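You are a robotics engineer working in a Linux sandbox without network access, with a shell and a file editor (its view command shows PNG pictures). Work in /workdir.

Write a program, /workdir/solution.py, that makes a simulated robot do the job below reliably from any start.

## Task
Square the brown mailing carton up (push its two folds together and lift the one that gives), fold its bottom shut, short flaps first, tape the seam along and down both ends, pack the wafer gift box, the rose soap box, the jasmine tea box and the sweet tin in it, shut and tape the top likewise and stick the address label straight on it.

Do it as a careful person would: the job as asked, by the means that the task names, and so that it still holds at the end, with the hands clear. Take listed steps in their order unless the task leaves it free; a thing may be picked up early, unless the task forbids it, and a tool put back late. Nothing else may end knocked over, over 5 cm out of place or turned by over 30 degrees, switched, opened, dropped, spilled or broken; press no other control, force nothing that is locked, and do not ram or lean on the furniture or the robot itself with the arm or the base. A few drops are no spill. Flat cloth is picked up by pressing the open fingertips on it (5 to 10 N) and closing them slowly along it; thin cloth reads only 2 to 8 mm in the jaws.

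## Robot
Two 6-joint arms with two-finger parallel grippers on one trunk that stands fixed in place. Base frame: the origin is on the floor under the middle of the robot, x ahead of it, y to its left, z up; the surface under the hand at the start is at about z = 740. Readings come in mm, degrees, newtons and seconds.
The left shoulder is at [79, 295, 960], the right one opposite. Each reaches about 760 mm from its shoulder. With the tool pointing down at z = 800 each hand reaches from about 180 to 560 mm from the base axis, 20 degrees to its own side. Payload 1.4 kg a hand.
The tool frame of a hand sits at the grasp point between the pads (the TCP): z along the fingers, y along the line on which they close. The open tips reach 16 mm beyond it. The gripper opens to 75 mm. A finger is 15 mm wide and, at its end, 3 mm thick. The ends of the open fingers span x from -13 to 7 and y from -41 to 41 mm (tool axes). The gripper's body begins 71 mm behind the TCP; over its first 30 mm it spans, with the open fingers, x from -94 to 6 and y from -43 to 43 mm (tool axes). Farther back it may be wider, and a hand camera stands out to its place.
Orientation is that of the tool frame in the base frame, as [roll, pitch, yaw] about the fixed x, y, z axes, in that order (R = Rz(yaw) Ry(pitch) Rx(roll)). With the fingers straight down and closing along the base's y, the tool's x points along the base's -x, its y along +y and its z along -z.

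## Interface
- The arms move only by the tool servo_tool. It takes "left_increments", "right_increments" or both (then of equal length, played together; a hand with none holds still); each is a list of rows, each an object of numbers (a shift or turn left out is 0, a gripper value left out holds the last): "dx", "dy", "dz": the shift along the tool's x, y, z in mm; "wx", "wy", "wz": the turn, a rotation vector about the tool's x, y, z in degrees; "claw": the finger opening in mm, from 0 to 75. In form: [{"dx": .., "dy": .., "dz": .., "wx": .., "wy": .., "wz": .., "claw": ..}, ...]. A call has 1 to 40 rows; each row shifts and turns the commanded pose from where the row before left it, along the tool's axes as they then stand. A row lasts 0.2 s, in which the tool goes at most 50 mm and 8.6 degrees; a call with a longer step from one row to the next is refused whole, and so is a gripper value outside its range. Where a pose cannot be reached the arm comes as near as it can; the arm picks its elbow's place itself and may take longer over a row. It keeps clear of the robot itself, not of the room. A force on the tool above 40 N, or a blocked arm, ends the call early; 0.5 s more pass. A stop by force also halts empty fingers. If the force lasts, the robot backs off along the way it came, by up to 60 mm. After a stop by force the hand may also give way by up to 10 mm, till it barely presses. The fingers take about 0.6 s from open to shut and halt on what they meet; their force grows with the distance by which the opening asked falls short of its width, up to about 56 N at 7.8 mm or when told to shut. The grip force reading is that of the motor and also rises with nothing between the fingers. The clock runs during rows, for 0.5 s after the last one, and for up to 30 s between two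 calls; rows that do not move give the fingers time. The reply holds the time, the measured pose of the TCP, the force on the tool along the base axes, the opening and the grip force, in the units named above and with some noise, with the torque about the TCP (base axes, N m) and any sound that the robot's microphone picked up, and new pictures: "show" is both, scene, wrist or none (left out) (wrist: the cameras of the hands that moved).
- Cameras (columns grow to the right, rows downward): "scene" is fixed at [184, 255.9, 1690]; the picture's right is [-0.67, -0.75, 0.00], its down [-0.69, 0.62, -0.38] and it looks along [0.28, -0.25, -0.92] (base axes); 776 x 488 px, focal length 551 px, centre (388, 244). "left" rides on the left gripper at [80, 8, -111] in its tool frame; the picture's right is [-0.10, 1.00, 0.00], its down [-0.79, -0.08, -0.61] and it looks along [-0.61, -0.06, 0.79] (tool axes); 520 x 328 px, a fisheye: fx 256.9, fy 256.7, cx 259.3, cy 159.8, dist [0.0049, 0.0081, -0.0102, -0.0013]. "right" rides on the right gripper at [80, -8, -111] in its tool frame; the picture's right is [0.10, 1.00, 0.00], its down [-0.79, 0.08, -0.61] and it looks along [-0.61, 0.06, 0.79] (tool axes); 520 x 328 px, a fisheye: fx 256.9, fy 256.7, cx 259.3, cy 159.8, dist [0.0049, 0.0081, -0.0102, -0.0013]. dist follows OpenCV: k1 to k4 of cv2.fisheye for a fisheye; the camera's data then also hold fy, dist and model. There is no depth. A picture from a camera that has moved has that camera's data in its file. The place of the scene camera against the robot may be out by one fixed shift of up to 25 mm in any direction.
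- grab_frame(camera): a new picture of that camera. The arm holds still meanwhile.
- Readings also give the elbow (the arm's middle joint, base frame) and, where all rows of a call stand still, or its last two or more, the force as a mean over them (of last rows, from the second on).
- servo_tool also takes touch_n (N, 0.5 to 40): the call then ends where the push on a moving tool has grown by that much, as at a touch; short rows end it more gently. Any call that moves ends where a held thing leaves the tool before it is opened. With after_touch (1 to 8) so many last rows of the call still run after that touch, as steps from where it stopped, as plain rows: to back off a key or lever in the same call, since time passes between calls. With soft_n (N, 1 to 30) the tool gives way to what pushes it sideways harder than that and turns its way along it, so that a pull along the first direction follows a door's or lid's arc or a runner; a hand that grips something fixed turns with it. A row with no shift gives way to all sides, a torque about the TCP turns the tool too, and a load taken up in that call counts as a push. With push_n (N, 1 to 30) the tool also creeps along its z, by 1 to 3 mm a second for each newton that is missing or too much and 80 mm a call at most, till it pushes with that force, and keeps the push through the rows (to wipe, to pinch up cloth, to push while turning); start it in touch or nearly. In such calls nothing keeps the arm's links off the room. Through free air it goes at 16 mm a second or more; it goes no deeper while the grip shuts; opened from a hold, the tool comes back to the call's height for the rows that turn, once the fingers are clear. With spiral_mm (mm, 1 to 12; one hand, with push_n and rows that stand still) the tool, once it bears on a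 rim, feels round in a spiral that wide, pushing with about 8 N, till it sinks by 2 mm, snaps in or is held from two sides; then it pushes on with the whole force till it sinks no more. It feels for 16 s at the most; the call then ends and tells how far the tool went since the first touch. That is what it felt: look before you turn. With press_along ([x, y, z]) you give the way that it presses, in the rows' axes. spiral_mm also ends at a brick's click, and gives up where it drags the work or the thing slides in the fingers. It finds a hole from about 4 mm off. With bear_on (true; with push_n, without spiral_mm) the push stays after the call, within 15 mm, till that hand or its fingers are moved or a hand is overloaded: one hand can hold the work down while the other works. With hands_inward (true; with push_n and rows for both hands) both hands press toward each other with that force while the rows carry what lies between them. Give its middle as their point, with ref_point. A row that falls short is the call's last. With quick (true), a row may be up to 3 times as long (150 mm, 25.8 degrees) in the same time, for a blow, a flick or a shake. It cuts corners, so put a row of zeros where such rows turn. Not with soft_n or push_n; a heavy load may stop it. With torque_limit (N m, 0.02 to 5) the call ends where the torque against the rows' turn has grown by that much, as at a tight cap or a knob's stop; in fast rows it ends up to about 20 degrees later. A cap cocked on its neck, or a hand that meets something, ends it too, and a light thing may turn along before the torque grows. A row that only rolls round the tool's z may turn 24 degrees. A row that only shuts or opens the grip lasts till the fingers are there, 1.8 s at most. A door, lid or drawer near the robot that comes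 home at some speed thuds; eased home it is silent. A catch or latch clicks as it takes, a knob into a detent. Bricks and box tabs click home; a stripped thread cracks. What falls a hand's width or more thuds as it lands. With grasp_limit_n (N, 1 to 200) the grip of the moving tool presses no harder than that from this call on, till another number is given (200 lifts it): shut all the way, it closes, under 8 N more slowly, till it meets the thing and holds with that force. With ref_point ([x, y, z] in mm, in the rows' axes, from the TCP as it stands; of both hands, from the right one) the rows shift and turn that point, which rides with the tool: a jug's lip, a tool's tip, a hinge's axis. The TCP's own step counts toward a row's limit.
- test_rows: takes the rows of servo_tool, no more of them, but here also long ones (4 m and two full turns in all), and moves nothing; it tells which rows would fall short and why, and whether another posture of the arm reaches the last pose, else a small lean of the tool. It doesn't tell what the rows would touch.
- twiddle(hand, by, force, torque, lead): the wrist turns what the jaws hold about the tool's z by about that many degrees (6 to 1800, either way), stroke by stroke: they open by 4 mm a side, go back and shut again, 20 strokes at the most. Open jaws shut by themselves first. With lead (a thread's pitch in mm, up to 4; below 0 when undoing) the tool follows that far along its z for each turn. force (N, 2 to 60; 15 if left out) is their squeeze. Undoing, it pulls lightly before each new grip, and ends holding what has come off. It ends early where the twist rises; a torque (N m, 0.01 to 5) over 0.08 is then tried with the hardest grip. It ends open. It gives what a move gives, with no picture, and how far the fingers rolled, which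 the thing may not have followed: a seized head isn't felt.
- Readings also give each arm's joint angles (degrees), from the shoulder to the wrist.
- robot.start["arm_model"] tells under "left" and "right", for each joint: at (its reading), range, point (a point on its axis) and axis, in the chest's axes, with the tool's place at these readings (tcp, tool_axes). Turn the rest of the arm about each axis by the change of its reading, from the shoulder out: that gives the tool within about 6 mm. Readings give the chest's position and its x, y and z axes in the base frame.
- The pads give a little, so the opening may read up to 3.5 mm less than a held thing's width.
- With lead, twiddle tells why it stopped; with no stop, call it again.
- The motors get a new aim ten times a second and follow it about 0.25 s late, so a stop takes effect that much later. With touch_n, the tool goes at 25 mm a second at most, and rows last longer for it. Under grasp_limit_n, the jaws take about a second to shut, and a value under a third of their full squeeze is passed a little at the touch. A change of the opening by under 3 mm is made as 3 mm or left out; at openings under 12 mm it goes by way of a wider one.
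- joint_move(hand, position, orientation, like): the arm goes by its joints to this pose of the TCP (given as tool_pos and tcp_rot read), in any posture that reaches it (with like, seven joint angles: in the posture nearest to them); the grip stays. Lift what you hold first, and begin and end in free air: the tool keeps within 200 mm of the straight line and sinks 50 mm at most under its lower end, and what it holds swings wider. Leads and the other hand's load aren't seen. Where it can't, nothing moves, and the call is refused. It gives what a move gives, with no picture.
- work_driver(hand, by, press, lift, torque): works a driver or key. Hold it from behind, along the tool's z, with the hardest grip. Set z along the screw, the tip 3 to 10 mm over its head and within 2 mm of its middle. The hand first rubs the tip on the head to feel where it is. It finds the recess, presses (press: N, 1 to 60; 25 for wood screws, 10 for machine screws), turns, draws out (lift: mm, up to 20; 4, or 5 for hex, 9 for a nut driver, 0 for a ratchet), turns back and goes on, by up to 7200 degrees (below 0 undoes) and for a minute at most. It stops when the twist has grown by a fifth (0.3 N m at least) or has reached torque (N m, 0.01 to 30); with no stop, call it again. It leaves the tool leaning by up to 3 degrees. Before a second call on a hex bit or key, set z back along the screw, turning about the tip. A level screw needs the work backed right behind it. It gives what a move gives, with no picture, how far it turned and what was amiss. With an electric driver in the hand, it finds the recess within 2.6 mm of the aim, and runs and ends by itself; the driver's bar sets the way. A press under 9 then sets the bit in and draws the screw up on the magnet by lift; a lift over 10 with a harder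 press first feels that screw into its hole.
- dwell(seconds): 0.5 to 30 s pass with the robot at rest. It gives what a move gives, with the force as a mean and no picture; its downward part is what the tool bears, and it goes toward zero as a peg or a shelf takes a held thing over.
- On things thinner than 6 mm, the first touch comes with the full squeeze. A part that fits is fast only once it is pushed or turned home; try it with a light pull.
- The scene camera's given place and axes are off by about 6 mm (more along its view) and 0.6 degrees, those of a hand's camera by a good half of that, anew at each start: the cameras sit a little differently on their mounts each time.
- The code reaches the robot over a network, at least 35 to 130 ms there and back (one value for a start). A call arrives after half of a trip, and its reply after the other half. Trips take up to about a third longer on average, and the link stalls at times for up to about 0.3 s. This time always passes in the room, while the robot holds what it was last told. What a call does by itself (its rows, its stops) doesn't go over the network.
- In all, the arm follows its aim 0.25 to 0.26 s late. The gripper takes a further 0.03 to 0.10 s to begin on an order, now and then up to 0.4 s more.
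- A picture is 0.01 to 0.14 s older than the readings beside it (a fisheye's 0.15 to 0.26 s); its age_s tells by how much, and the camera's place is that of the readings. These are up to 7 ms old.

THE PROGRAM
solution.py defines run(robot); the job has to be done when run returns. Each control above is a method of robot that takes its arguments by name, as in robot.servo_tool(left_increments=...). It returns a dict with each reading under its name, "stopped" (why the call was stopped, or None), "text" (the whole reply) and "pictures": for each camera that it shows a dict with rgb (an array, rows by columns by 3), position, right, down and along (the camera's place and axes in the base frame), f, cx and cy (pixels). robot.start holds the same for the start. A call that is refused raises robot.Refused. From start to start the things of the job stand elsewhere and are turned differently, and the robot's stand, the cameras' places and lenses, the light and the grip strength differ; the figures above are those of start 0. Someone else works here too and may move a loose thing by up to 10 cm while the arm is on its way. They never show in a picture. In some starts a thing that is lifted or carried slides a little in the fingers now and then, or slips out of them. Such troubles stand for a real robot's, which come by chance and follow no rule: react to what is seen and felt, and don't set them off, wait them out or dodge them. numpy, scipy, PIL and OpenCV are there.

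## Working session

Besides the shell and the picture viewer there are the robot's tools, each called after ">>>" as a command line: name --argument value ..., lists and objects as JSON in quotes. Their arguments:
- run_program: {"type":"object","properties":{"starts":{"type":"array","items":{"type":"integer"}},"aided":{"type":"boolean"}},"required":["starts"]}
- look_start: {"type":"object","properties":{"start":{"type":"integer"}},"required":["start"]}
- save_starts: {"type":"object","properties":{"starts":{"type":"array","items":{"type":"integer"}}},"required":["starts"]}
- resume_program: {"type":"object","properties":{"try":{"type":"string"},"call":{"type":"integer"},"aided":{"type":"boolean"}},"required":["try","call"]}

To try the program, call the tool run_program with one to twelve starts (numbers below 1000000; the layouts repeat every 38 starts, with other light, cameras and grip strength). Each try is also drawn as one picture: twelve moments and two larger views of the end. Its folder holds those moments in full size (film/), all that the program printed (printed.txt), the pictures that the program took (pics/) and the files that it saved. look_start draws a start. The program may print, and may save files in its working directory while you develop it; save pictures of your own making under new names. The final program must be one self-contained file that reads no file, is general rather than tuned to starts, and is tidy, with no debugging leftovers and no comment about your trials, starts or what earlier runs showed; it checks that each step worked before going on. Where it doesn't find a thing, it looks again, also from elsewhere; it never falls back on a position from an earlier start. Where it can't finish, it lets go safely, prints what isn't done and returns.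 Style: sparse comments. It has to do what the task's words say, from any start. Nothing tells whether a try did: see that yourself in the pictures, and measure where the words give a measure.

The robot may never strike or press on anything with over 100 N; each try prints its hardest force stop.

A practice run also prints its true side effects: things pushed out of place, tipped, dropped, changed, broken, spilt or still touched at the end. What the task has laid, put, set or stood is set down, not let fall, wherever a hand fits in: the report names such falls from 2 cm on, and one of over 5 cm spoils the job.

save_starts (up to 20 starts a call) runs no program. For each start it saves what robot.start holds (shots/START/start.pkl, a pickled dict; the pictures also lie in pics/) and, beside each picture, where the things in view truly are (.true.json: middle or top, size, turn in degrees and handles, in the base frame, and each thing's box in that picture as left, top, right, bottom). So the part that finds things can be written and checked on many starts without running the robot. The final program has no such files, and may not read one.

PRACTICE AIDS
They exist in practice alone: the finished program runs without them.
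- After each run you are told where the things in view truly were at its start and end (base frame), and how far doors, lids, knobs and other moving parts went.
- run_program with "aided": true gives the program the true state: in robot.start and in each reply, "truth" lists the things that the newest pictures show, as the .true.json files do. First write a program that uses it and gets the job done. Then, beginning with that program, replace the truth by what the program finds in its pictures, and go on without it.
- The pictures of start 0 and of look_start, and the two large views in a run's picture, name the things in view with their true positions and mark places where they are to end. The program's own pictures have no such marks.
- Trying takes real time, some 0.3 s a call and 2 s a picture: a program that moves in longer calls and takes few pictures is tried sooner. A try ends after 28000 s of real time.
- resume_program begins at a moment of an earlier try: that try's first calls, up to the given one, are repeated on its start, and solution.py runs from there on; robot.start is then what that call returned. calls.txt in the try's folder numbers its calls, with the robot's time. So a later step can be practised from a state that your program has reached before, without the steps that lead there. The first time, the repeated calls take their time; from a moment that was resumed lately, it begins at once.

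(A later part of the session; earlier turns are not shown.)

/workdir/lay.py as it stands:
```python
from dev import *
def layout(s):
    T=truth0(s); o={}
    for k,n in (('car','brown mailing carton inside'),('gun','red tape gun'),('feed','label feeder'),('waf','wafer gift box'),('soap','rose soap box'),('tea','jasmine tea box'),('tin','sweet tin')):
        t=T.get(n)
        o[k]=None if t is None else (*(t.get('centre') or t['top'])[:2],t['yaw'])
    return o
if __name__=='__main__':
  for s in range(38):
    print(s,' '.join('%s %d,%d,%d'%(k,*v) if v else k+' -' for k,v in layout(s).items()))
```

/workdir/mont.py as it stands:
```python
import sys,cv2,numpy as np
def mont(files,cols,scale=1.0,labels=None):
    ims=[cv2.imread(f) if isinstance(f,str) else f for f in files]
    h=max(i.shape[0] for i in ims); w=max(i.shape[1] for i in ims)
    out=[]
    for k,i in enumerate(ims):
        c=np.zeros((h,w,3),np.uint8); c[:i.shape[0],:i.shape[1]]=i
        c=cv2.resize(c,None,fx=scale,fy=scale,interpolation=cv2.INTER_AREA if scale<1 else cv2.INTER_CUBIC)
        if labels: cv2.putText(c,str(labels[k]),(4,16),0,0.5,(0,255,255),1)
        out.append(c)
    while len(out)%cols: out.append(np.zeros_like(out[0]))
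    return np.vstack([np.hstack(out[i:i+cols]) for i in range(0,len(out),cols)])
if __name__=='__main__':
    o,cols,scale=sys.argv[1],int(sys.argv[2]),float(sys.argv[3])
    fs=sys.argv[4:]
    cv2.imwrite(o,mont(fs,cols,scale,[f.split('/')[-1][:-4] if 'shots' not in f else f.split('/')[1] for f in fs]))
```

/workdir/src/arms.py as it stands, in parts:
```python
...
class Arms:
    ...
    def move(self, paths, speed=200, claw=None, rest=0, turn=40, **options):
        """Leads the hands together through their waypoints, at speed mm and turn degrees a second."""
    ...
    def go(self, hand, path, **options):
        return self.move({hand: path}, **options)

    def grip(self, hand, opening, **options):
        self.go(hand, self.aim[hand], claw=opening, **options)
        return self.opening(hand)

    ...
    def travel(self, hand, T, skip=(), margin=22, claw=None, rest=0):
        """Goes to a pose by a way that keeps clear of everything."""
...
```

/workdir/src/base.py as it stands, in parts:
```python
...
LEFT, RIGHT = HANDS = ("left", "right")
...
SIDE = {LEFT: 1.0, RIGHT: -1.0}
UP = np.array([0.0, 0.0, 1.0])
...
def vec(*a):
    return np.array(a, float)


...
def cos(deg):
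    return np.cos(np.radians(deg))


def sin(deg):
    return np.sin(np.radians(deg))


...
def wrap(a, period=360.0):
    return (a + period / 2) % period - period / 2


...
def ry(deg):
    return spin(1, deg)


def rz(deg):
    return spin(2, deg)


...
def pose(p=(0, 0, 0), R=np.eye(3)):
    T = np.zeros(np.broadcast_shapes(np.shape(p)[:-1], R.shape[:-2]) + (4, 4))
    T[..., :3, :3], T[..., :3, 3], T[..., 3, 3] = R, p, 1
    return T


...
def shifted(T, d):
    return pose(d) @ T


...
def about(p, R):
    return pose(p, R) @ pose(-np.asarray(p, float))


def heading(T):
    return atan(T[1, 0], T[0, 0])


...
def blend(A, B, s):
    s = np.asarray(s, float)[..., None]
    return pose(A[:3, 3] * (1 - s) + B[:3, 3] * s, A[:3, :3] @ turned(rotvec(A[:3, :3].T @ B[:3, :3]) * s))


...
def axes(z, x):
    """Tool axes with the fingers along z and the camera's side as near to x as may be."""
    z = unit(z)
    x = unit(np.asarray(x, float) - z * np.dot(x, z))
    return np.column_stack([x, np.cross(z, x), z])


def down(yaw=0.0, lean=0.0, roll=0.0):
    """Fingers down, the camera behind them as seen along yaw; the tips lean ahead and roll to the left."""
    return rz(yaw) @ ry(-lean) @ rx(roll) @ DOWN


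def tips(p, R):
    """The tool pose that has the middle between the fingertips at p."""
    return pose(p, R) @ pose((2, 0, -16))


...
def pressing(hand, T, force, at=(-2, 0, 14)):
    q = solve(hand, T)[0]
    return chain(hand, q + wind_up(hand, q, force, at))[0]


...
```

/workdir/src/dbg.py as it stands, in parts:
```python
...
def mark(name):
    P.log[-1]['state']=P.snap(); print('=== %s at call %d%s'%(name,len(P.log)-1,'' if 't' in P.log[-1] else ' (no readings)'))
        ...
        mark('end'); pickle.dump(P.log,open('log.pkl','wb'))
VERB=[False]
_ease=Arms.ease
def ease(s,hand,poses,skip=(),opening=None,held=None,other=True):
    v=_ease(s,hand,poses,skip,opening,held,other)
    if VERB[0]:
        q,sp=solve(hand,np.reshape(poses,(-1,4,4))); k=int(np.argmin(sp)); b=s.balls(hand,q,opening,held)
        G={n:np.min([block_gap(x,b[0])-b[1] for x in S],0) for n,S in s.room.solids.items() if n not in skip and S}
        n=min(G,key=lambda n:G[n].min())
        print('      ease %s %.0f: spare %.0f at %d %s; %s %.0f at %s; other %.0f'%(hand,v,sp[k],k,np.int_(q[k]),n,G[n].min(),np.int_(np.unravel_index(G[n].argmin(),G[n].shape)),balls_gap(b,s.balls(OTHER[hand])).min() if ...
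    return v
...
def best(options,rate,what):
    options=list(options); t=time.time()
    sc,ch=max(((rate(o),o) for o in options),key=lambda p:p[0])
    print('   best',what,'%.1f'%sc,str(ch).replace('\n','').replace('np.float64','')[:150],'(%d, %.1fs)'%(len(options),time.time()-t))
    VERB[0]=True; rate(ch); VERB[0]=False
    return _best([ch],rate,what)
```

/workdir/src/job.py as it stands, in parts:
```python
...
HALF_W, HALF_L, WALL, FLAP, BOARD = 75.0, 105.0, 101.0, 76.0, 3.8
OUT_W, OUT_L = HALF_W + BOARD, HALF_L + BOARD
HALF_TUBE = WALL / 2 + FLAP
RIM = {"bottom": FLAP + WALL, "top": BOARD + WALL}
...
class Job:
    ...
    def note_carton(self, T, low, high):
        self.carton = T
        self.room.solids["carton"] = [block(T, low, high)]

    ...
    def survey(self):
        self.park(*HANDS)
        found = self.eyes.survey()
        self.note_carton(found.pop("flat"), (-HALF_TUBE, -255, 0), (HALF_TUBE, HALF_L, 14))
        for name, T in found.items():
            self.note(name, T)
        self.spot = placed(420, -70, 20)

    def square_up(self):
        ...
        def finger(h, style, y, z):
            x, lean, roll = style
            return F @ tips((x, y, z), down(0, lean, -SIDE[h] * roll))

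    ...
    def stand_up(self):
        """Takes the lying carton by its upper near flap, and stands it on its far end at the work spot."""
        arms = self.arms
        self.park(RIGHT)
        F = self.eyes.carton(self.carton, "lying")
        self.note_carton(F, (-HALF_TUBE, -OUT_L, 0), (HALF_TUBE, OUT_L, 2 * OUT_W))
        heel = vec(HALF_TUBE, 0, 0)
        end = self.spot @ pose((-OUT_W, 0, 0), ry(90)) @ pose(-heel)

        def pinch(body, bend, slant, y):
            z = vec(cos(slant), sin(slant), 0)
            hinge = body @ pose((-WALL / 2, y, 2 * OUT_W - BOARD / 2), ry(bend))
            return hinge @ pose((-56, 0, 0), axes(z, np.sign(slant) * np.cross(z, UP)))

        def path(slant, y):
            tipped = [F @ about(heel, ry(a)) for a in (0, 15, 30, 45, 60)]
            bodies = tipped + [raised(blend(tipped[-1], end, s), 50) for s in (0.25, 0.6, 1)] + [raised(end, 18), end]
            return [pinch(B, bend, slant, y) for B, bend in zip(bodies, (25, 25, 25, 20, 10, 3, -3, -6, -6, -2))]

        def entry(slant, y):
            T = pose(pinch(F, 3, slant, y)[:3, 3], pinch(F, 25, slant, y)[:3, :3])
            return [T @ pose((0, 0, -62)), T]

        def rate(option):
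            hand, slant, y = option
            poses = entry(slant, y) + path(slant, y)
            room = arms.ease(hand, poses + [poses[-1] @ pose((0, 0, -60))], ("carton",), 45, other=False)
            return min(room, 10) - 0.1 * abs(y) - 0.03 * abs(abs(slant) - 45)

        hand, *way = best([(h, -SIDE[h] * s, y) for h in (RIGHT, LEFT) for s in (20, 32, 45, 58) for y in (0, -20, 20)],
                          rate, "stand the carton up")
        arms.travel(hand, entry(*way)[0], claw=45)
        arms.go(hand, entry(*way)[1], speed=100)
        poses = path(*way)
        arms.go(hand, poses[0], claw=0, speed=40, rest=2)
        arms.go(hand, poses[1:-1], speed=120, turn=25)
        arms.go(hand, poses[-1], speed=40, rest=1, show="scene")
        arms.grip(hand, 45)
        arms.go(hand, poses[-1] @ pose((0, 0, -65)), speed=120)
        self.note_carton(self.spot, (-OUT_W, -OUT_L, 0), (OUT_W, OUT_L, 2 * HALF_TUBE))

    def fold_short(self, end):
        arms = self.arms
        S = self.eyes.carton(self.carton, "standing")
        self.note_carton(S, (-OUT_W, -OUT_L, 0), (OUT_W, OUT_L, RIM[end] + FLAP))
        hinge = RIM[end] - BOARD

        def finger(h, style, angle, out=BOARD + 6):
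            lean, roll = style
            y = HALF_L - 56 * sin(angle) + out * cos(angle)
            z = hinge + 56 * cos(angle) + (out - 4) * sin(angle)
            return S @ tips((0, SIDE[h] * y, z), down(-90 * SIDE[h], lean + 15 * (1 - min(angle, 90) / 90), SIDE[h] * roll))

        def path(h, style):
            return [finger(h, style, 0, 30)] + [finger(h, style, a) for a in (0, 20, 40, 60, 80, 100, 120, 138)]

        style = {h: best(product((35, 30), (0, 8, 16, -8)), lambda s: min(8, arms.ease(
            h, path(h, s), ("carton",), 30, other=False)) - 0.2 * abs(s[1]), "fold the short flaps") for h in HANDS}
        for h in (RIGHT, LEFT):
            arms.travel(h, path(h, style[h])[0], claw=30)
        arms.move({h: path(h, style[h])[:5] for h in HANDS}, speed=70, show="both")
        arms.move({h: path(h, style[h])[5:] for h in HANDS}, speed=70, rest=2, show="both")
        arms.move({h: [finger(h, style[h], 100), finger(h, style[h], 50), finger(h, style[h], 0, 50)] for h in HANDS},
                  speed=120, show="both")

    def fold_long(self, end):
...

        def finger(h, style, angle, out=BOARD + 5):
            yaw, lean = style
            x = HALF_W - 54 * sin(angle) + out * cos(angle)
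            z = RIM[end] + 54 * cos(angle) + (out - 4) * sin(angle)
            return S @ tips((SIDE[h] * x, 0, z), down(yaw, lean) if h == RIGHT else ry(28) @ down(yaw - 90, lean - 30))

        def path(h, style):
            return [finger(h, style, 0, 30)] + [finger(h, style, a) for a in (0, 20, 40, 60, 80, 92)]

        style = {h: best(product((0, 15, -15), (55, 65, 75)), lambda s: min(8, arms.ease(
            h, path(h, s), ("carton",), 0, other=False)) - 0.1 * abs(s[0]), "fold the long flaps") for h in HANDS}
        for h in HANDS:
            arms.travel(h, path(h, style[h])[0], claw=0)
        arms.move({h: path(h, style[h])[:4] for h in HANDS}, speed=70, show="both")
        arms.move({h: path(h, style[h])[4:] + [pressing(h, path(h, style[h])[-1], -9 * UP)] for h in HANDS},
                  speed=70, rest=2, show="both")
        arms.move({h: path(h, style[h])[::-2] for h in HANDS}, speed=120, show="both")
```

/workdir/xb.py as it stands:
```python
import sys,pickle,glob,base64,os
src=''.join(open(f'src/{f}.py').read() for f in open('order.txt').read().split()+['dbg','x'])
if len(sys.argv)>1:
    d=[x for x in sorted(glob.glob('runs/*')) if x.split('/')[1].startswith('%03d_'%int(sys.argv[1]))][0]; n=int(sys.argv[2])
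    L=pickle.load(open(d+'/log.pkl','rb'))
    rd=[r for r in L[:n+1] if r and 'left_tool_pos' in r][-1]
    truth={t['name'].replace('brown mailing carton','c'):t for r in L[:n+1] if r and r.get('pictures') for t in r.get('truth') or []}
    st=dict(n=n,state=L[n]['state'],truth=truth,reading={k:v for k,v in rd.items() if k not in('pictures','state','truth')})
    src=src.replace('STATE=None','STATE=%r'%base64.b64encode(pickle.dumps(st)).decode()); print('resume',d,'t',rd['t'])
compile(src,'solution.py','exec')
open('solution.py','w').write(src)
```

View /workdir/start0/pics/000_scene.png

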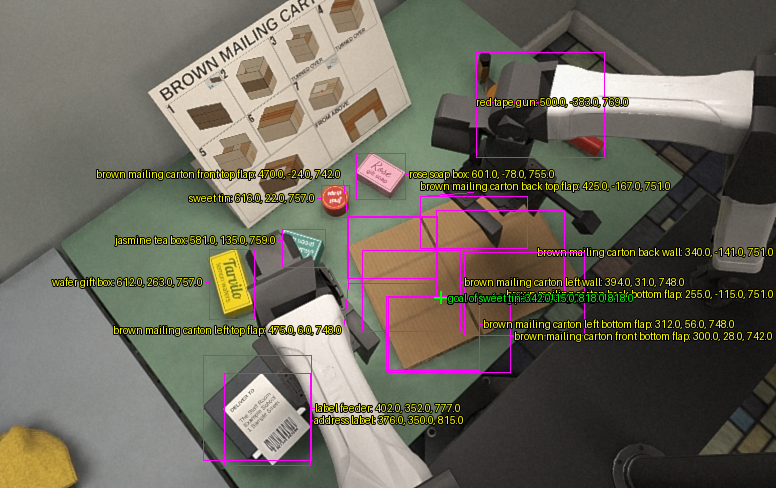

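```bash
cd /workdir && python3 xb.py && python3 dry.py 35 && python3 lay.py | head -60
```

```text
    T bbf=0 btf=0 bw=178 fbf=0 ftf=0 lbf=0 ltf=0 lw=2 c inside [383   0 818] -94.0 ; red tape [ 411 -414  769] 6.0 0;
   best get at the folds 0.0 {'left': (15, -15, 22), 'right': (15, 15, 22)} (5, 0.0s)
      ease left 6: spare 9 at 2 [-21  75  42  69 115 -18]; wafer gift box 12 at [0 9]; other 999
      ease right 3: spare 50 at 2 [  7  18 105  36  71  11]; gun 6 at [ 0 18]; other 999
   best square the carton 8.0 10 (5, 0.0s)
      ease right 32: spare 38 at 0 [-3 22 97 49 50  0]; robot 65 at [ 1 33]; other 999
=== squared at call 15
   carton lying [427.9  -3.1] -4.0 guess [424.4 -52.6] -4.0
   best stand the carton up -1.2 ('left', -58.0, 0) (24, 0.0s)
      ease left -1: spare -1 at 0 [-41   1 174 -72 112  73]; robot 22 at [ 0 19]; other 999
=== stood at call 24
   carton standing [383.   0.] -4.0 guess [420. -70.] 20.0
   best fold the short flaps 8.0 (35, 0) (8, 0.0s)
      ease left 22: spare 22 at 0 [ -8  14  94  65 139  82]; robot 74 at [ 8 33]; other 999
   best fold the short flaps 8.0 (35, 0) (8, 0.0s)
      ease right 34: spare 34 at 0 [  9   4 107  52  41 -69]; robot 76 at [ 8 33]; other 999
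=== short at call 30
   carton standing [383.   0.] -4.0 guess [383.   0.] -4.0
   best fold the long flaps -82.1 (15, 75) (9, 0.0s)
      ease left -81: spare -31 at 0 [-23  64  13  95 134  41]; robot 41 at [ 0 33]; other 999
Traceback (most recent call last):
  File "solution.py", line 745, in run
    try: main(j)
         ~~~~^^^
  File "solution.py", line 768, in main
    j.survey(); j.square_up(); mark('squared'); j.stand_up(); mark('stood'); j.fold_short('bottom'); mark('short'); j.fold_long('bottom')
                                                                                                                    ~~~~~~~~~~~^^^^^^^^^^
  File "solution.py", line 687, in fold_long
    style = {h: best(product((0, 15, -15), (55, 65, 75)), lambda s: min(8, arms.ease(
                ~~~~^^^^^^^^^^^^^^^^^^^^^^^^^^^^^^^^^^^^^^^^^^^^^^^^^^^^^^^^^^^^^^^^^
  File "solution.py", line 766, in best
    return _best([ch],rate,what)
  File "solution.py", line 476, in best
    raise Trouble("no room or reach to " + what)
Trouble: no room or reach to fold the long flaps

=== end at call 31

['#30 dry/fold_short r t 63.2 [ 371 -168  978] e [0 0 0] F [ 0.4 -0.8  0.2] op 30.0']
0 car 342,15,-107 gun 500,-383,11 feed 402,352,-86 waf 612,263,159 soap 601,-78,-165 tea 581,135,31 tin 616,22,54
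1 car 339,-12,-111 gun - feed 378,193,-104 waf 701,30,104 soap 573,-183,32 tea 590,-70,-159 tin 511,-354,105
2 car 317,15,-87 gun - feed 305,269,-87 waf 474,210,-13 soap 538,-20,-85 tea 597,94,45 tin 561,-122,-114
3 car 270,-129,-137 gun - feed - waf 483,93,-33 soap 651,-125,-125 tea 475,-54,59 tin 542,-131,173
4 car 406,90,-99 gun - feed 361,327,-71 waf 492,330,-74 soap 676,389,-162 tea 601,262,-59 tin 631,-37,40
5 car 391,121,-81 gun 514,-275,19 feed 351,373,-81 waf 289,255,-162 soap 657,-80,24 tea 636,124,-113 tin 696,37,-152
6 car 413,38,-99 gun 514,-357,20 feed 433,266,-96 waf 629,241,99 soap 648,-42,106 tea 652,75,-7 tin 621,-165,-126
7 car 350,-40,-98 gun 395,-455,-5 feed 398,178,-119 waf 737,199,-147 soap 740,75,64 tea 661,4,-11 tin 584,-119,-170
8 car 303,75,-102 gun 347,-395,-12 feed 398,275,-82 waf 562,222,35 soap 528,-236,-178 tea 536,-5,-138 tin 594,-145,17
9 car 350,-167,-104 gun 367,-520,-2 feed 447,182,-76 waf 592,66,60 soap 573,-224,109 tea 608,-101,-169 tin 551,-351,140
10 car 381,-10,-93 gun - feed 394,263,-128 waf 601,211,-128 soap 645,-67,85 tea 635,29,-165 tin 622,-186,152
11 car 349,62,-64 gun 472,-353,17 feed 373,286,-82 waf 513,354,68 soap 645,24,-120 tea 642,232,45 tin 660,-108,121
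12 car 451,-125,-112 gun - feed - waf 704,218,-153 soap 712,-156,-164 tea 675,2,-38 tin 678,-277,11
13 car 325,-46,-109 gun 385,-443,11 feed 328,253,-79 waf 586,162,-172 soap 567,-90,81 tea 594,47,83 tin 542,-308,81
14 car 392,16,-103 gun 588,-256,6 feed 317,365,-72 waf 444,327,-89 soap 619,59,72 tea 620,340,113 tin 690,-77,-126
15 car 458,135,-88 gun 636,-282,6 feed 416,363,-59 waf 673,319,-169 soap 696,52,82 tea 728,166,-26 tin 636,-153,18
16 car 355,-46,-84 gun - feed 310,262,-92 waf 482,168,-56 soap 600,-61,13 tea 589,115,99 tin 617,-152,-59
17 car 424,89,-96 gun - feed 489,321,-69 waf 664,377,11 soap 687,110,113 tea 692,289,36 tin 735,-140,-115
18 car 407,-44,-88 gun 537,-476,2 feed 468,239,-100 waf 659,250,-124 soap 683,-125,46 tea 709,78,-91 tin 655,-288,108
19 car 328,-29,-78 gun - feed 414,236,-82 waf 557,242,-109 soap 641,-75,91 tea 625,68,-172 tin 599,-232,71
20 car 305,-183,-118 gun 209,-505,-23 feed - waf 519,-77,-130 soap 691,-105,-166 tea 529,-284,-142 tin 565,-192,-130
21 car 381,-73,-105 gun 399,-432,-12 feed - waf 717,167,140 soap 582,66,-78 tea 706,-41,-23 tin 567,-321,-175
22 car 335,41,-83 gun - feed 304,294,-83 waf 538,355,114 soap 593,25,-87 tea 552,198,-15 tin 600,-132,80
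23 car 391,-3,-111 gun 411,-486,-16 feed 411,185,-108 waf 543,246,68 soap 632,39,-44 tea 609,-133,93 tin 549,-298,152
24 car 387,-66,-80 gun - feed 309,282,-88 waf 622,361,139 soap 607,-6,-51 tea 347,155,176 tin 642,-119,-24
25 car 394,-95,-123 gun - feed - waf 598,23,-15 soap 592,-191,45 tea 683,-58,56 tin 504,-378,-121
26 car 316,-77,-83 gun 405,-392,6 feed 435,191,-114 waf 621,178,175 soap 608,27,64 tea 553,-94,23 tin 562,-182,-16
27 car 349,-114,-87 gun - feed 368,263,-98 waf 608,229,62 soap 608,-177,175 tea 591,-55,-50 tin 630,-274,178
28 car 380,-43,-68 gun - feed 436,210,-119 waf 622,267,-132 soap 683,138,150 tea 668,-55,-39 tin 642,-299,-174
29 car 415,-40,-95 gun 434,-455,5 feed - waf 689,221,-36 soap 647,-58,-37 tea 654,109,-11 tin 629,-300,24
30 car 374,-74,-133 gun - feed - waf 546,292,41 soap 596,-92,-92 tea 591,151,49 tin 556,-269,33
31 car 356,81,-106 gun 513,-307,16 feed 330,349,-87 waf 450,381,105 soap 589,109,166 tea 638,371,-160 tin 616,-54,107
32 car 350,62,-90 gun 431,-402,-4 feed 379,294,-86 waf 616,277,-63 soap 606,22,-172 tea 590,-148,50 tin 579,-304,-100
33 car 459,-30,-100 gun 449,-446,0 feed 502,221,-100 waf 750,189,110 soap 678,-165,23 tea 728,-65,-146 tin 681,-258,57
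34 car 304,60,-90 gun 507,-339,-9 feed 301,285,-67 waf 521,312,-89 soap 611,-18,-41 tea 679,271,24 tin 568,-200,-70
35 car 383,0,-94 gun 411,-414,6 feed 403,254,-94 waf 528,251,78 soap 658,-63,145 tea 656,37,-59 tin 623,-199,97
36 car 358,-43,-90 gun - feed 348,214,-85 waf 541,242,-94 soap 638,15,160 tea 642,120,136 tin 616,-143,-77
37 car 303,30,-82 gun - feed 268,282,-82 waf 563,56,-9 soap 596,-41,-91 tea 523,253,118 tin 610,-156,28
```

```bash
cd /workdir && sed -i 's/^    sc,ch=max(((rate(o),o) for o in options),key=lambda p:p\[0\])/    VERB[0]=what in LOUD; sc,ch=max(((rate(o),o) for o in options),key=lambda p:p[0])/; s/^VERB=\[False\]/VERB=[False]; LOUD=[]/' src/dbg.py && cat > src/x.py <<'E'
def main(j):
    LOUD.append('stand the carton up')
    j.survey(); j.square_up(); mark('squared'); j.stand_up(); mark('stood'); j.fold_short('bottom'); mark('short')
E
python3 xb.py && python3 dry.py 35 | sed -n 6,34p
```

```text
      ease right 32: spare 38 at 0 [-3 22 97 49 50  0]; robot 65 at [ 1 33]; other 999
=== squared at call 15
   carton lying [427.9  -3.1] -4.0 guess [424.4 -52.6] -4.0
      ease right -89: spare -39 at 7 [ 30  54  13  86  82 -63]; robot 19 at [0 6]; other 999
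      ease right -85: spare -35 at 7 [ 28  53  13  86  81 -65]; robot 19 at [0 6]; other 999
      ease right -95: spare -45 at 7 [ 32  55  13  85  83 -61]; robot 20 at [0 8]; other 999
      ease right -76: spare -26 at 12 [ 21  56  13 106  58 -88]; robot 18 at [0 8]; other 999
      ease right -78: spare -28 at 12 [ 18  56  13 108  57 -91]; robot 17 at [0 8]; other 999
      ease right -79: spare -29 at 7 [ 29  54  13  80  70 -63]; robot 18 at [0 8]; other 999
      ease right -73: spare -23 at 12 [ 15  59  13 109  45 -95]; robot 18 at [0 8]; other 999
      ease right -75: spare -25 at 12 [ 13  59  13 111  45 -99]; robot 17 at [0 8]; other 999
      ease right -70: spare -20 at 12 [ 18  59  13 106  44 -92]; robot 19 at [0 8]; other 999
      ease right -78: spare -28 at 12 [  11   63   13  114   32 -106]; robot 19 at [0 9]; other 999
      ease right -81: spare -31 at 12 [   8   64   13  117   33 -110]; robot 18 at [0 9]; other 999
      ease right -74: spare -24 at 12 [  13   63   13  111   32 -102]; robot 19 at [0 9]; other 999
      ease left -100: spare -50 at 7 [-34  55  13  82  95  55]; robot 21 at [ 0 18]; other 999
      ease left -107: spare -57 at 7 [-36  56  13  81  95  53]; robot 21 at [ 0 18]; other 999
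      ease left -93: spare -43 at 7 [-32  55  13  83  96  56]; robot 21 at [ 0 18]; other 999
      ease left -81: spare -31 at 7 [-31  55  13  76 107  56]; robot 21 at [ 0 18]; other 999
      ease left -87: spare -37 at 7 [-33  55  13  75 106  55]; robot 20 at [ 0 18]; other 999
      ease left -75: spare -25 at 7 [-29  54  13  77 108  58]; robot 22 at [ 0 18]; other 999
      ease left -14: spare -14 at 6 [-25  60  13  69 124  65]; robot 25 at [ 1 19]; other 999
      ease left -67: spare -17 at 6 [-27  60  13  68 123  63]; robot 24 at [ 1 19]; other 999
      ease left -11: spare -11 at 6 [-23  59  13  71 126  67]; robot 25 at [ 0 19]; other 999
      ease left -1: spare -1 at 0 [-41   1 174 -72 112  73]; robot 22 at [ 0 19]; other 999
      ease left -8: spare -8 at 6 [-23  62  13  60 137  61]; robot 21 at [ 0 19]; other 999
      ease left -3: spare -3 at 0 [-36  -1 177 -70 117  75]; robot 22 at [ 0 19]; other 999
   best stand the carton up -1.2 ('left', -58.0, 0) (24, 0.1s)
      ease left -1: spare -1 at 0 [-41   1 174 -72 112  73]; robot 22 at [ 0 19]; other 999
```

```bash
cd /workdir && python3 - <<'E'
s=open('src/job.py').read()
a=s.index("        heel = vec(HALF_TUBE, 0, 0)"); b=s.index("    def fold_short")
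s=s[:a]+'''        heel = vec(HALF_TUBE, 0, 0)
        end = self.spot @ pose((-OUT_W, 0, 0), ry(90)) @ pose(-heel)

        def pinch(body, bend, slant, y, out=0):
            z = vec(cos(slant), sin(slant), 0)
            hinge = body @ pose((-WALL / 2, y, 2 * OUT_W - BOARD / 2), ry(bend))
            return hinge @ pose((-58 - out, 0, 0), axes(z, np.sign(slant) * np.cross(z, UP)))

        def path(slant, y):
            first, last = pinch(F, 25, slant, y), pinch(end, -2, slant, y)
            poses = []
            for s, bend, lift in zip((0, 0.15, 0.3, 0.5, 0.7, 0.85, 1), (25, 25, 25, 18, 7, 0, -6), (0, 0, 10, 20, 20, 20, 15)):
                yaw = s * wrap(heading(self.spot) - heading(F))
                T = pinch(F @ pose(UP * lift, rz(yaw)) @ about(heel, ry(90 * s)), bend, slant, y)
                T[:2, 3] = blend(first, last, s)[:2, 3]
                poses.append(T)
            return poses + [last]

        def entry(slant, y):
            T = pose(pinch(F, 3, slant, y)[:3, 3], pinch(F, 25, slant, y)[:3, :3])
            return [shifted(T, -42 * F[:3, 0]), T]

        def leave(slant, y):
            return pose(pinch(end, -2, slant, y, 42)[:3, 3], pinch(end, -30, slant, y)[:3, :3])

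        def rate(option):
            hand, *way = option
            room = arms.ease(hand, entry(*way) + path(*way) + [leave(*way)], ("carton",), 45, other=False)
            return min(room, 10) - 0.1 * abs(way[1]) - 0.03 * abs(abs(way[0]) - 45)

        hand, *way = best([(h, -SIDE[h] * s, y) for h in (RIGHT, LEFT) for s in (32, 45, 58) for y in (0, -20, 20)],
                          rate, "stand the carton up")
        arms.travel(hand, entry(*way)[0], claw=45)
        arms.go(hand, entry(*way)[1], speed=100)
        poses = path(*way)
        arms.go(hand, poses[0], claw=0, speed=40, rest=2)
        arms.go(hand, poses[1:-1], speed=120, turn=25)
        arms.go(hand, poses[-1], speed=40, rest=1, show="scene")
        arms.grip(hand, 55)
        arms.go(hand, leave(*way), speed=120)
        self.note_carton(self.spot, (-OUT_W, -OUT_L, 0), (OUT_W, OUT_L, 2 * HALF_TUBE))

'''+s[b:]
a=s.index("        def finger(h, style, angle, out=BOARD + 5):")
s=s[:a]+'''        def finger(h, style, angle, out=BOARD + 5):
            yaw, lean = style
            x = HALF_W - 54 * sin(angle) + out * cos(angle)
            z = RIM[end] + 54 * cos(angle) + (out - 4) * sin(angle)
            return S @ tips((SIDE[h] * x, 30, z), down(yaw - 90 * (h == LEFT), lean))

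        def path(h, style):
            return [finger(h, style, 0, 30)] + [finger(h, style, a) for a in (0, 20, 40, 60, 80, 92)]

        style = {h: best(product((0, 10, 20), (30, 40)), lambda s: min(8, arms.ease(
            h, path(h, s), ("carton",), 0, other=False)) - 0.1 * abs(s[0]) + 0.01 * s[1], "fold the long flaps") for h in HANDS}
        for h in HANDS:
            arms.travel(h, path(h, style[h])[0], claw=0)
        arms.move({h: path(h, style[h])[:4] for h in HANDS}, speed=70, show="both")
        arms.move({h: path(h, style[h])[4:] + [pressing(h, path(h, style[h])[-1], -9 * UP)] for h in HANDS},
                  speed=70, rest=2, show="both")
        arms.move({h: path(h, style[h])[::-2] for h in HANDS}, speed=120, show="both")
'''
open('src/job.py','w').write(s)
E
cat > src/x.py <<'E'
def main(j):
    j.survey(); j.square_up(); mark('squared'); j.stand_up(); mark('stood'); j.fold_short('bottom'); mark('short'); j.fold_long('bottom')
E
python3 xb.py && python3 dry.py 35
```

```text
    T bbf=0 btf=0 bw=178 fbf=0 ftf=0 lbf=0 ltf=0 lw=2 c inside [383   0 818] -94.0 ; red tape [ 411 -414  769] 6.0 0;
   best get at the folds 0.0 {'left': (15, -15, 22), 'right': (15, 15, 22)} (5, 0.0s)
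      ease left 6: spare 9 at 2 [-21  75  42  69 115 -18]; wafer gift box 12 at [0 9]; other 999
      ease right 3: spare 50 at 2 [  7  18 105  36  71  11]; gun 6 at [ 0 18]; other 999
   best square the carton 8.0 10 (5, 0.0s)
      ease right 32: spare 38 at 0 [-3 22 97 49 50  0]; robot 65 at [ 1 33]; other 999
=== squared at call 15
   carton lying [427.9  -3.1] -4.0 guess [424.4 -52.6] -4.0
   best stand the carton up 3.1 ('left', -45.0, 0) (18, 0.0s)
      ease left 3: spare 9 at 0 [-65   8 165 -65  76  67]; robot 6 at [ 0 19]; other 999
=== stood at call 24
   carton standing [383.   0.] -4.0 guess [420. -70.] 20.0
   best fold the short flaps 8.0 (35, 0) (8, 0.0s)
      ease left 22: spare 22 at 0 [ -8  14  94  65 139  82]; robot 74 at [ 8 33]; other 999
   best fold the short flaps 8.0 (35, 0) (8, 0.0s)
      ease right 34: spare 34 at 0 [  9   4 107  52  41 -69]; robot 76 at [ 8 33]; other 999
=== short at call 30
   carton standing [383.   0.] -4.0 guess [383.   0.] -4.0
   best fold the long flaps 8.2 (0, 40) (6, 0.0s)
      ease left 8: spare 8 at 0 [-23  47  40  76 127  64]; robot 58 at [ 0 33]; other 999
   best fold the long flaps 8.4 (0, 40) (6, 0.0s)
      ease right 24: spare 26 at 0 [ 68  17  87  61 127  67]; robot 49 at [ 0 28]; other 999
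=== end at call 36

['#36 dry/fold_long r t 74.0 [269  38 982] e [0 0 0] F [ 0.4 -0.8  0.2] op 0.0']
```

>>> run_program --starts '[35]' --aided true

```text
start 35: the program ran to its end; ended at 72 s after 33 calls; force stops 0; side effects: none; picture: runs/021_start35/film.png
truly, at the start (base frame, mm): wafer gift box middle [528.0, 251.0, 757.0], turned 78.0 degrees; brown mailing carton inside top [383.0, 0.0, 818.0], turned -94.0 degrees; rose soap box middle [658.0, -63.0, 755.0], turned 145.0 degrees; jasmine tea box middle [656.0, 37.0, 759.0], turned -59.0 degrees; sweet tin middle [623.0, -199.0, 757.0], turned 97.0 degrees; address label middle [377.0, 256.0, 815.0], turned -94.0 degrees; brown mailing carton back bottom flap middle [328.0, -146.0, 751.0], turned to 0.0 degrees (shut 90.0, open 0.0); brown mailing carton back wall middle [416.0, -153.0, 751.0], turned to 178.0 degrees (shut 90.0, open 0.0); brown mailing carton front bottom flap middle [339.0, 3.0, 742.0], turned to 0.0 degrees (shut 90.0, open 0.0); brown mailing carton left bottom flap middle [345.0, 33.0, 748.0], turned to 0.0 degrees (shut 90.0, open 0.0); brown mailing carton left wall middle [430.0, 27.0, 748.0], turned to 2.0 degrees (shut 90.0, open 0.0); label feeder middle [403.0, 254.0, 777.0], turned -94.0 degrees; brown mailing carton back top flap middle [505.0, -160.0, 751.0], turned to 0.0 degrees (shut 90.0, open 0.0); brown mailing carton front top flap middle [516.0, -10.0, 742.0], turned to 0.0 degrees (shut 90.0, open 0.0); brown mailing carton left top flap middle [515.0, 20.0, 748.0], turned to 0.0 degrees (shut 90.0, open 0.0); red tape gun middle [411.0, -414.0, 769.0], turned 6.0 degrees
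truly, at the end (base frame, mm): brown mailing carton middle [443.0, 79.0, 742.0], turned -94.0 degrees; wafer gift box middle [528.0, 251.0, 757.0], turned 78.0 degrees; brown mailing carton inside top [399.0, 82.0, 818.0], turned -94.0 degrees; rose soap box middle [658.0, -63.0, 755.0], turned 145.0 degrees; jasmine tea box middle [656.0, 37.0, 759.0], turned -59.0 degrees; sweet tin middle [623.0, -199.0, 757.0], turned 97.0 degrees; address label middle [378.0, 256.0, 815.0], turned -94.0 degrees; brown mailing carton left top flap middle [530.0, 103.0, 749.0], turned to -0.9 degrees (shut 90.0, open 0.0); brown mailing carton left wall middle [445.0, 109.0, 748.0], turned to 2.0 degrees (shut 90.0, open 0.0); brown mailing carton front top flap middle [532.0, 72.0, 742.0], turned to 0.8 degrees (shut 90.0, open 0.0); brown mailing carton left bottom flap middle [361.0, 115.0, 748.0], turned to -0.2 degrees (shut 90.0, open 0.0); brown mailing carton front bottom flap middle [355.0, 85.0, 742.0], turned to 0.5 degrees (shut 90.0, open 0.0); label feeder middle [404.0, 255.0, 777.0], turned -94.0 degrees; brown mailing carton back bottom flap middle [344.0, -65.0, 752.0], turned to -1.1 degrees (shut 90.0, open 0.0); brown mailing carton back top flap middle [521.0, -77.0, 751.0], turned to -0.5 degrees (shut 90.0, open 0.0); brown mailing carton back wall middle [433.0, -71.0, 751.0], turned to 178.0 degrees (shut 90.0, open 0.0)
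truly, parts that move: brown mailing carton back bottom flap turns from 90 (shut) to 0 (open) degrees: 0 at the start, -1.1 to 0 on the way, -1.1 at the end; brown mailing carton back wall turns from 90 (shut) to 0 (open) degrees: 178 at the start, 178 to 178 on the way, 178 at the end; brown mailing carton front bottom flap turns from 90 (shut) to 0 (open) degrees: 0 at the start, 0 to 0.5 on the way, 0.5 at the end; brown mailing carton left bottom flap turns from 90 (shut) to 0 (open) degrees: 0 at the start, -0.2 to 0 on the way, -0.2 at the end; brown mailing carton left wall turns from 90 (shut) to 0 (open) degrees: 2 at the start, 2 to 2 on the way, 2 at the end; brown mailing carton back top flap turns from 90 (shut) to 0 (open) degrees: 0 at the start, -0.5 to 0 on the way, -0.5 at the end; brown mailing carton front top flap turns from 90 (shut) to 0 (open) degrees: 0 at the start, 0 to 0.8 on the way, 0.8 at the end; brown mailing carton left top flap turns from 90 (shut) to 0 (open) degrees: 0 at the start, -0.9 to 0 on the way, -0.9 at the end
```

```bash
cd /workdir && head -40 runs/021*/out.txt | cut -c1-220; ls runs/021*/film; python3 -c "
from mont import mont;import cv2,glob
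fs=sorted(glob.glob('runs/021*/film/*'))[1:5]
cv2.imwrite('v/a.png',mont([cv2.imread(f) for f in fs],2,0.7,fs))"
```

```text
    T bbf=0 btf=0 bw=178 fbf=0 ftf=0 lbf=0 ltf=0 lw=2 c inside [383   0 818] -94.0 ; red tape [ 411 -414  769] 6.0 0;
#1 park/travel l t 2.2 [287 432 961] e [-3  2  1] F [3.  0.4 0.7] op 75.0
#2 park/travel r t 4.5 [ 293 -430  959] e [ 3  0 -1] F [ 1.9 -0.9  0.5] op 75.0
  TEXT ['taken']
    T bbf=0 btf=0 bw=178 lbf=0 c inside [383   0 818] -94.0 ; red tape [ 411 -414  769] 6.0 0;
   best get at the folds 0.0 {'left': (15, -15, 22), 'right': (15, 15, 22)} (5, 0.0s)
      ease left 6: spare 9 at 2 [-21  75  42  69 115 -18]; wafer gift box 12 at [0 9]; other 999
      ease right 3: spare 50 at 2 [  7  18 105  36  71  11]; gun 6 at [ 0 18]; other 999
#4 square_up/travel l t 8.1 [455 126 807] e [2 1 2] F [-3.2  0.8  1.4] op 0.0
#5 square_up/travel r t 10.2 [ 418 -285  805] e [ 1 -3  1] F [-0.2 -0.1  1.3] op 0.0
#6 <module>/square_up l t 11.0 [456 126 771] e [2 2 3] F [ 5.3 -0.5 -0.3] op 0.0
#6 <module>/square_up r t 11.0 [ 416 -284  768] e [-2 -2  0] F [-1.  -0.4  1.7] op 0.0
#7 <module>/square_up l t 12.9 [457 127 754] e [ 2 -2 15] F [-2.9  1.6  5.4] op 0.0
#7 <module>/square_up r t 12.9 [ 412 -283  756] e [ 3  2 13] F [-2.  -1.6  8.3] op 0.0
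#8 <module>/square_up l t 15.1 [452  97 756] e [ 1 11  4] F [-2.7  4.   1.7] op 0.0
#8 <module>/square_up r t 15.1 [ 424 -264  757] e [  4 -20   3] F [-1.9 -5.4  3. ] op 0.0
#9 <module>/square_up l t 19.0 [454  93 756] e [ 5 40  4] F [-4.6 10.5  3.1] op 0.0
#9 <module>/square_up r t 19.0 [ 431 -238  886] e [  7 -52  -6] F [ -0.2 -12.1   2.7] op 0.0
   best square the carton 8.0 10 (5, 0.0s)
      ease right 32: spare 38 at 0 [-3 22 97 49 50  0]; robot 65 at [ 1 33]; other 999
#10 <module>/square_up r t 20.4 [ 455 -252  895] e [ 29 -59   2] F [ -1.6 -15.    6.9] op 43.4
#11 <module>/square_up r t 22.3 [ 502 -243  896] e [  73 -107   18] F [ -0.5 -24.3   9.5] op 42.6
#12 <module>/square_up l t 23.5 [450 161 790] e [ -1  68 -32] F [-0.1 13.1 -5.7] op 0.0
#13 park/travel l t 26.3 [290 428 961] e [ 0 -2  1] F [3.2 1.6 1.2] op 0.0
#14 <module>/square_up r t 29.3 [434 -43 830] e [-2 -1  1] F [-2.  -1.2  0.1] op 44.5
    T bbf=-1 btf=0 bw=178 fbf=0 ftf=0 lbf=0 ltf=0 lw=2 c inside [399  82 818] -94.0 ; red tape [ 411 -414  769] 6.0 0;
#15 <module>/square_up r t 32.6 [ 423 -198  924] e [-2  1 -4] F [ 2.2 -0.2 -0.9] op 44.5
=== squared at call 15
#16 park/travel r t 34.7 [ 293 -431  960] e [ 3 -1  0] F [2.6 0.1 1. ] op 44.5
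  TEXT ['taken']
    T bbf=-1 bw=178 fbf=0 lbf=0 ltf=0 lw=2 c inside [399  82 818] -94.0 ; red tape [ 411 -414  769] 6.0 0;
   carton lying [443.9  78.9] -4.0 guess [424.4 -52.6] -4.0
   best stand the carton up 0.3 ('left', -32.0, 0) (18, 0.0s)
      ease left 1: spare 1 at 9 [-36  54  28  69 105  30]; robot 7 at [ 0 19]; other 999
#18 stand_up/travel l t 41.1 [297  90 899] e [3 0 0] F [ 0.2 -1.8 -2.3] op 45.4
#19 <module>/stand_up l t 42.4 [336  87 900] e [0 0 1] F [-1.1 -0.3  1.6] op 45.4
#20 <module>/stand_up l t 44.0 [341  87 918] e [ 0  1 -3] F [-0.8  0.3 -1. ] op 0.0
#21 <module>/stand_up l t 47.7 [491 -45 990] e [ 0 -1  1] F [-5.7  2.7 -1.9] op 0.0
#22 <module>/stand_up l t 48.9 [489 -44 977] e [-1  0  2] F [ 3.2 -2.7  1.6] op 0.0
    T bbf=-1 btf=0 bw=178 fbf=0 ftf=0 lbf=0 ltf=0 lw=2 c inside [399  82 818] -94.0 ; red tape [ 411 -414  769] 6.0 0;
00_0s.png
01_10s.png
02_19s.png
03_29s.png
04_35s.png
05_41s.png
06_49s.png
07_52s.png
08_62s.png
09_67s.png
10_67s.png
11_72s.png
```

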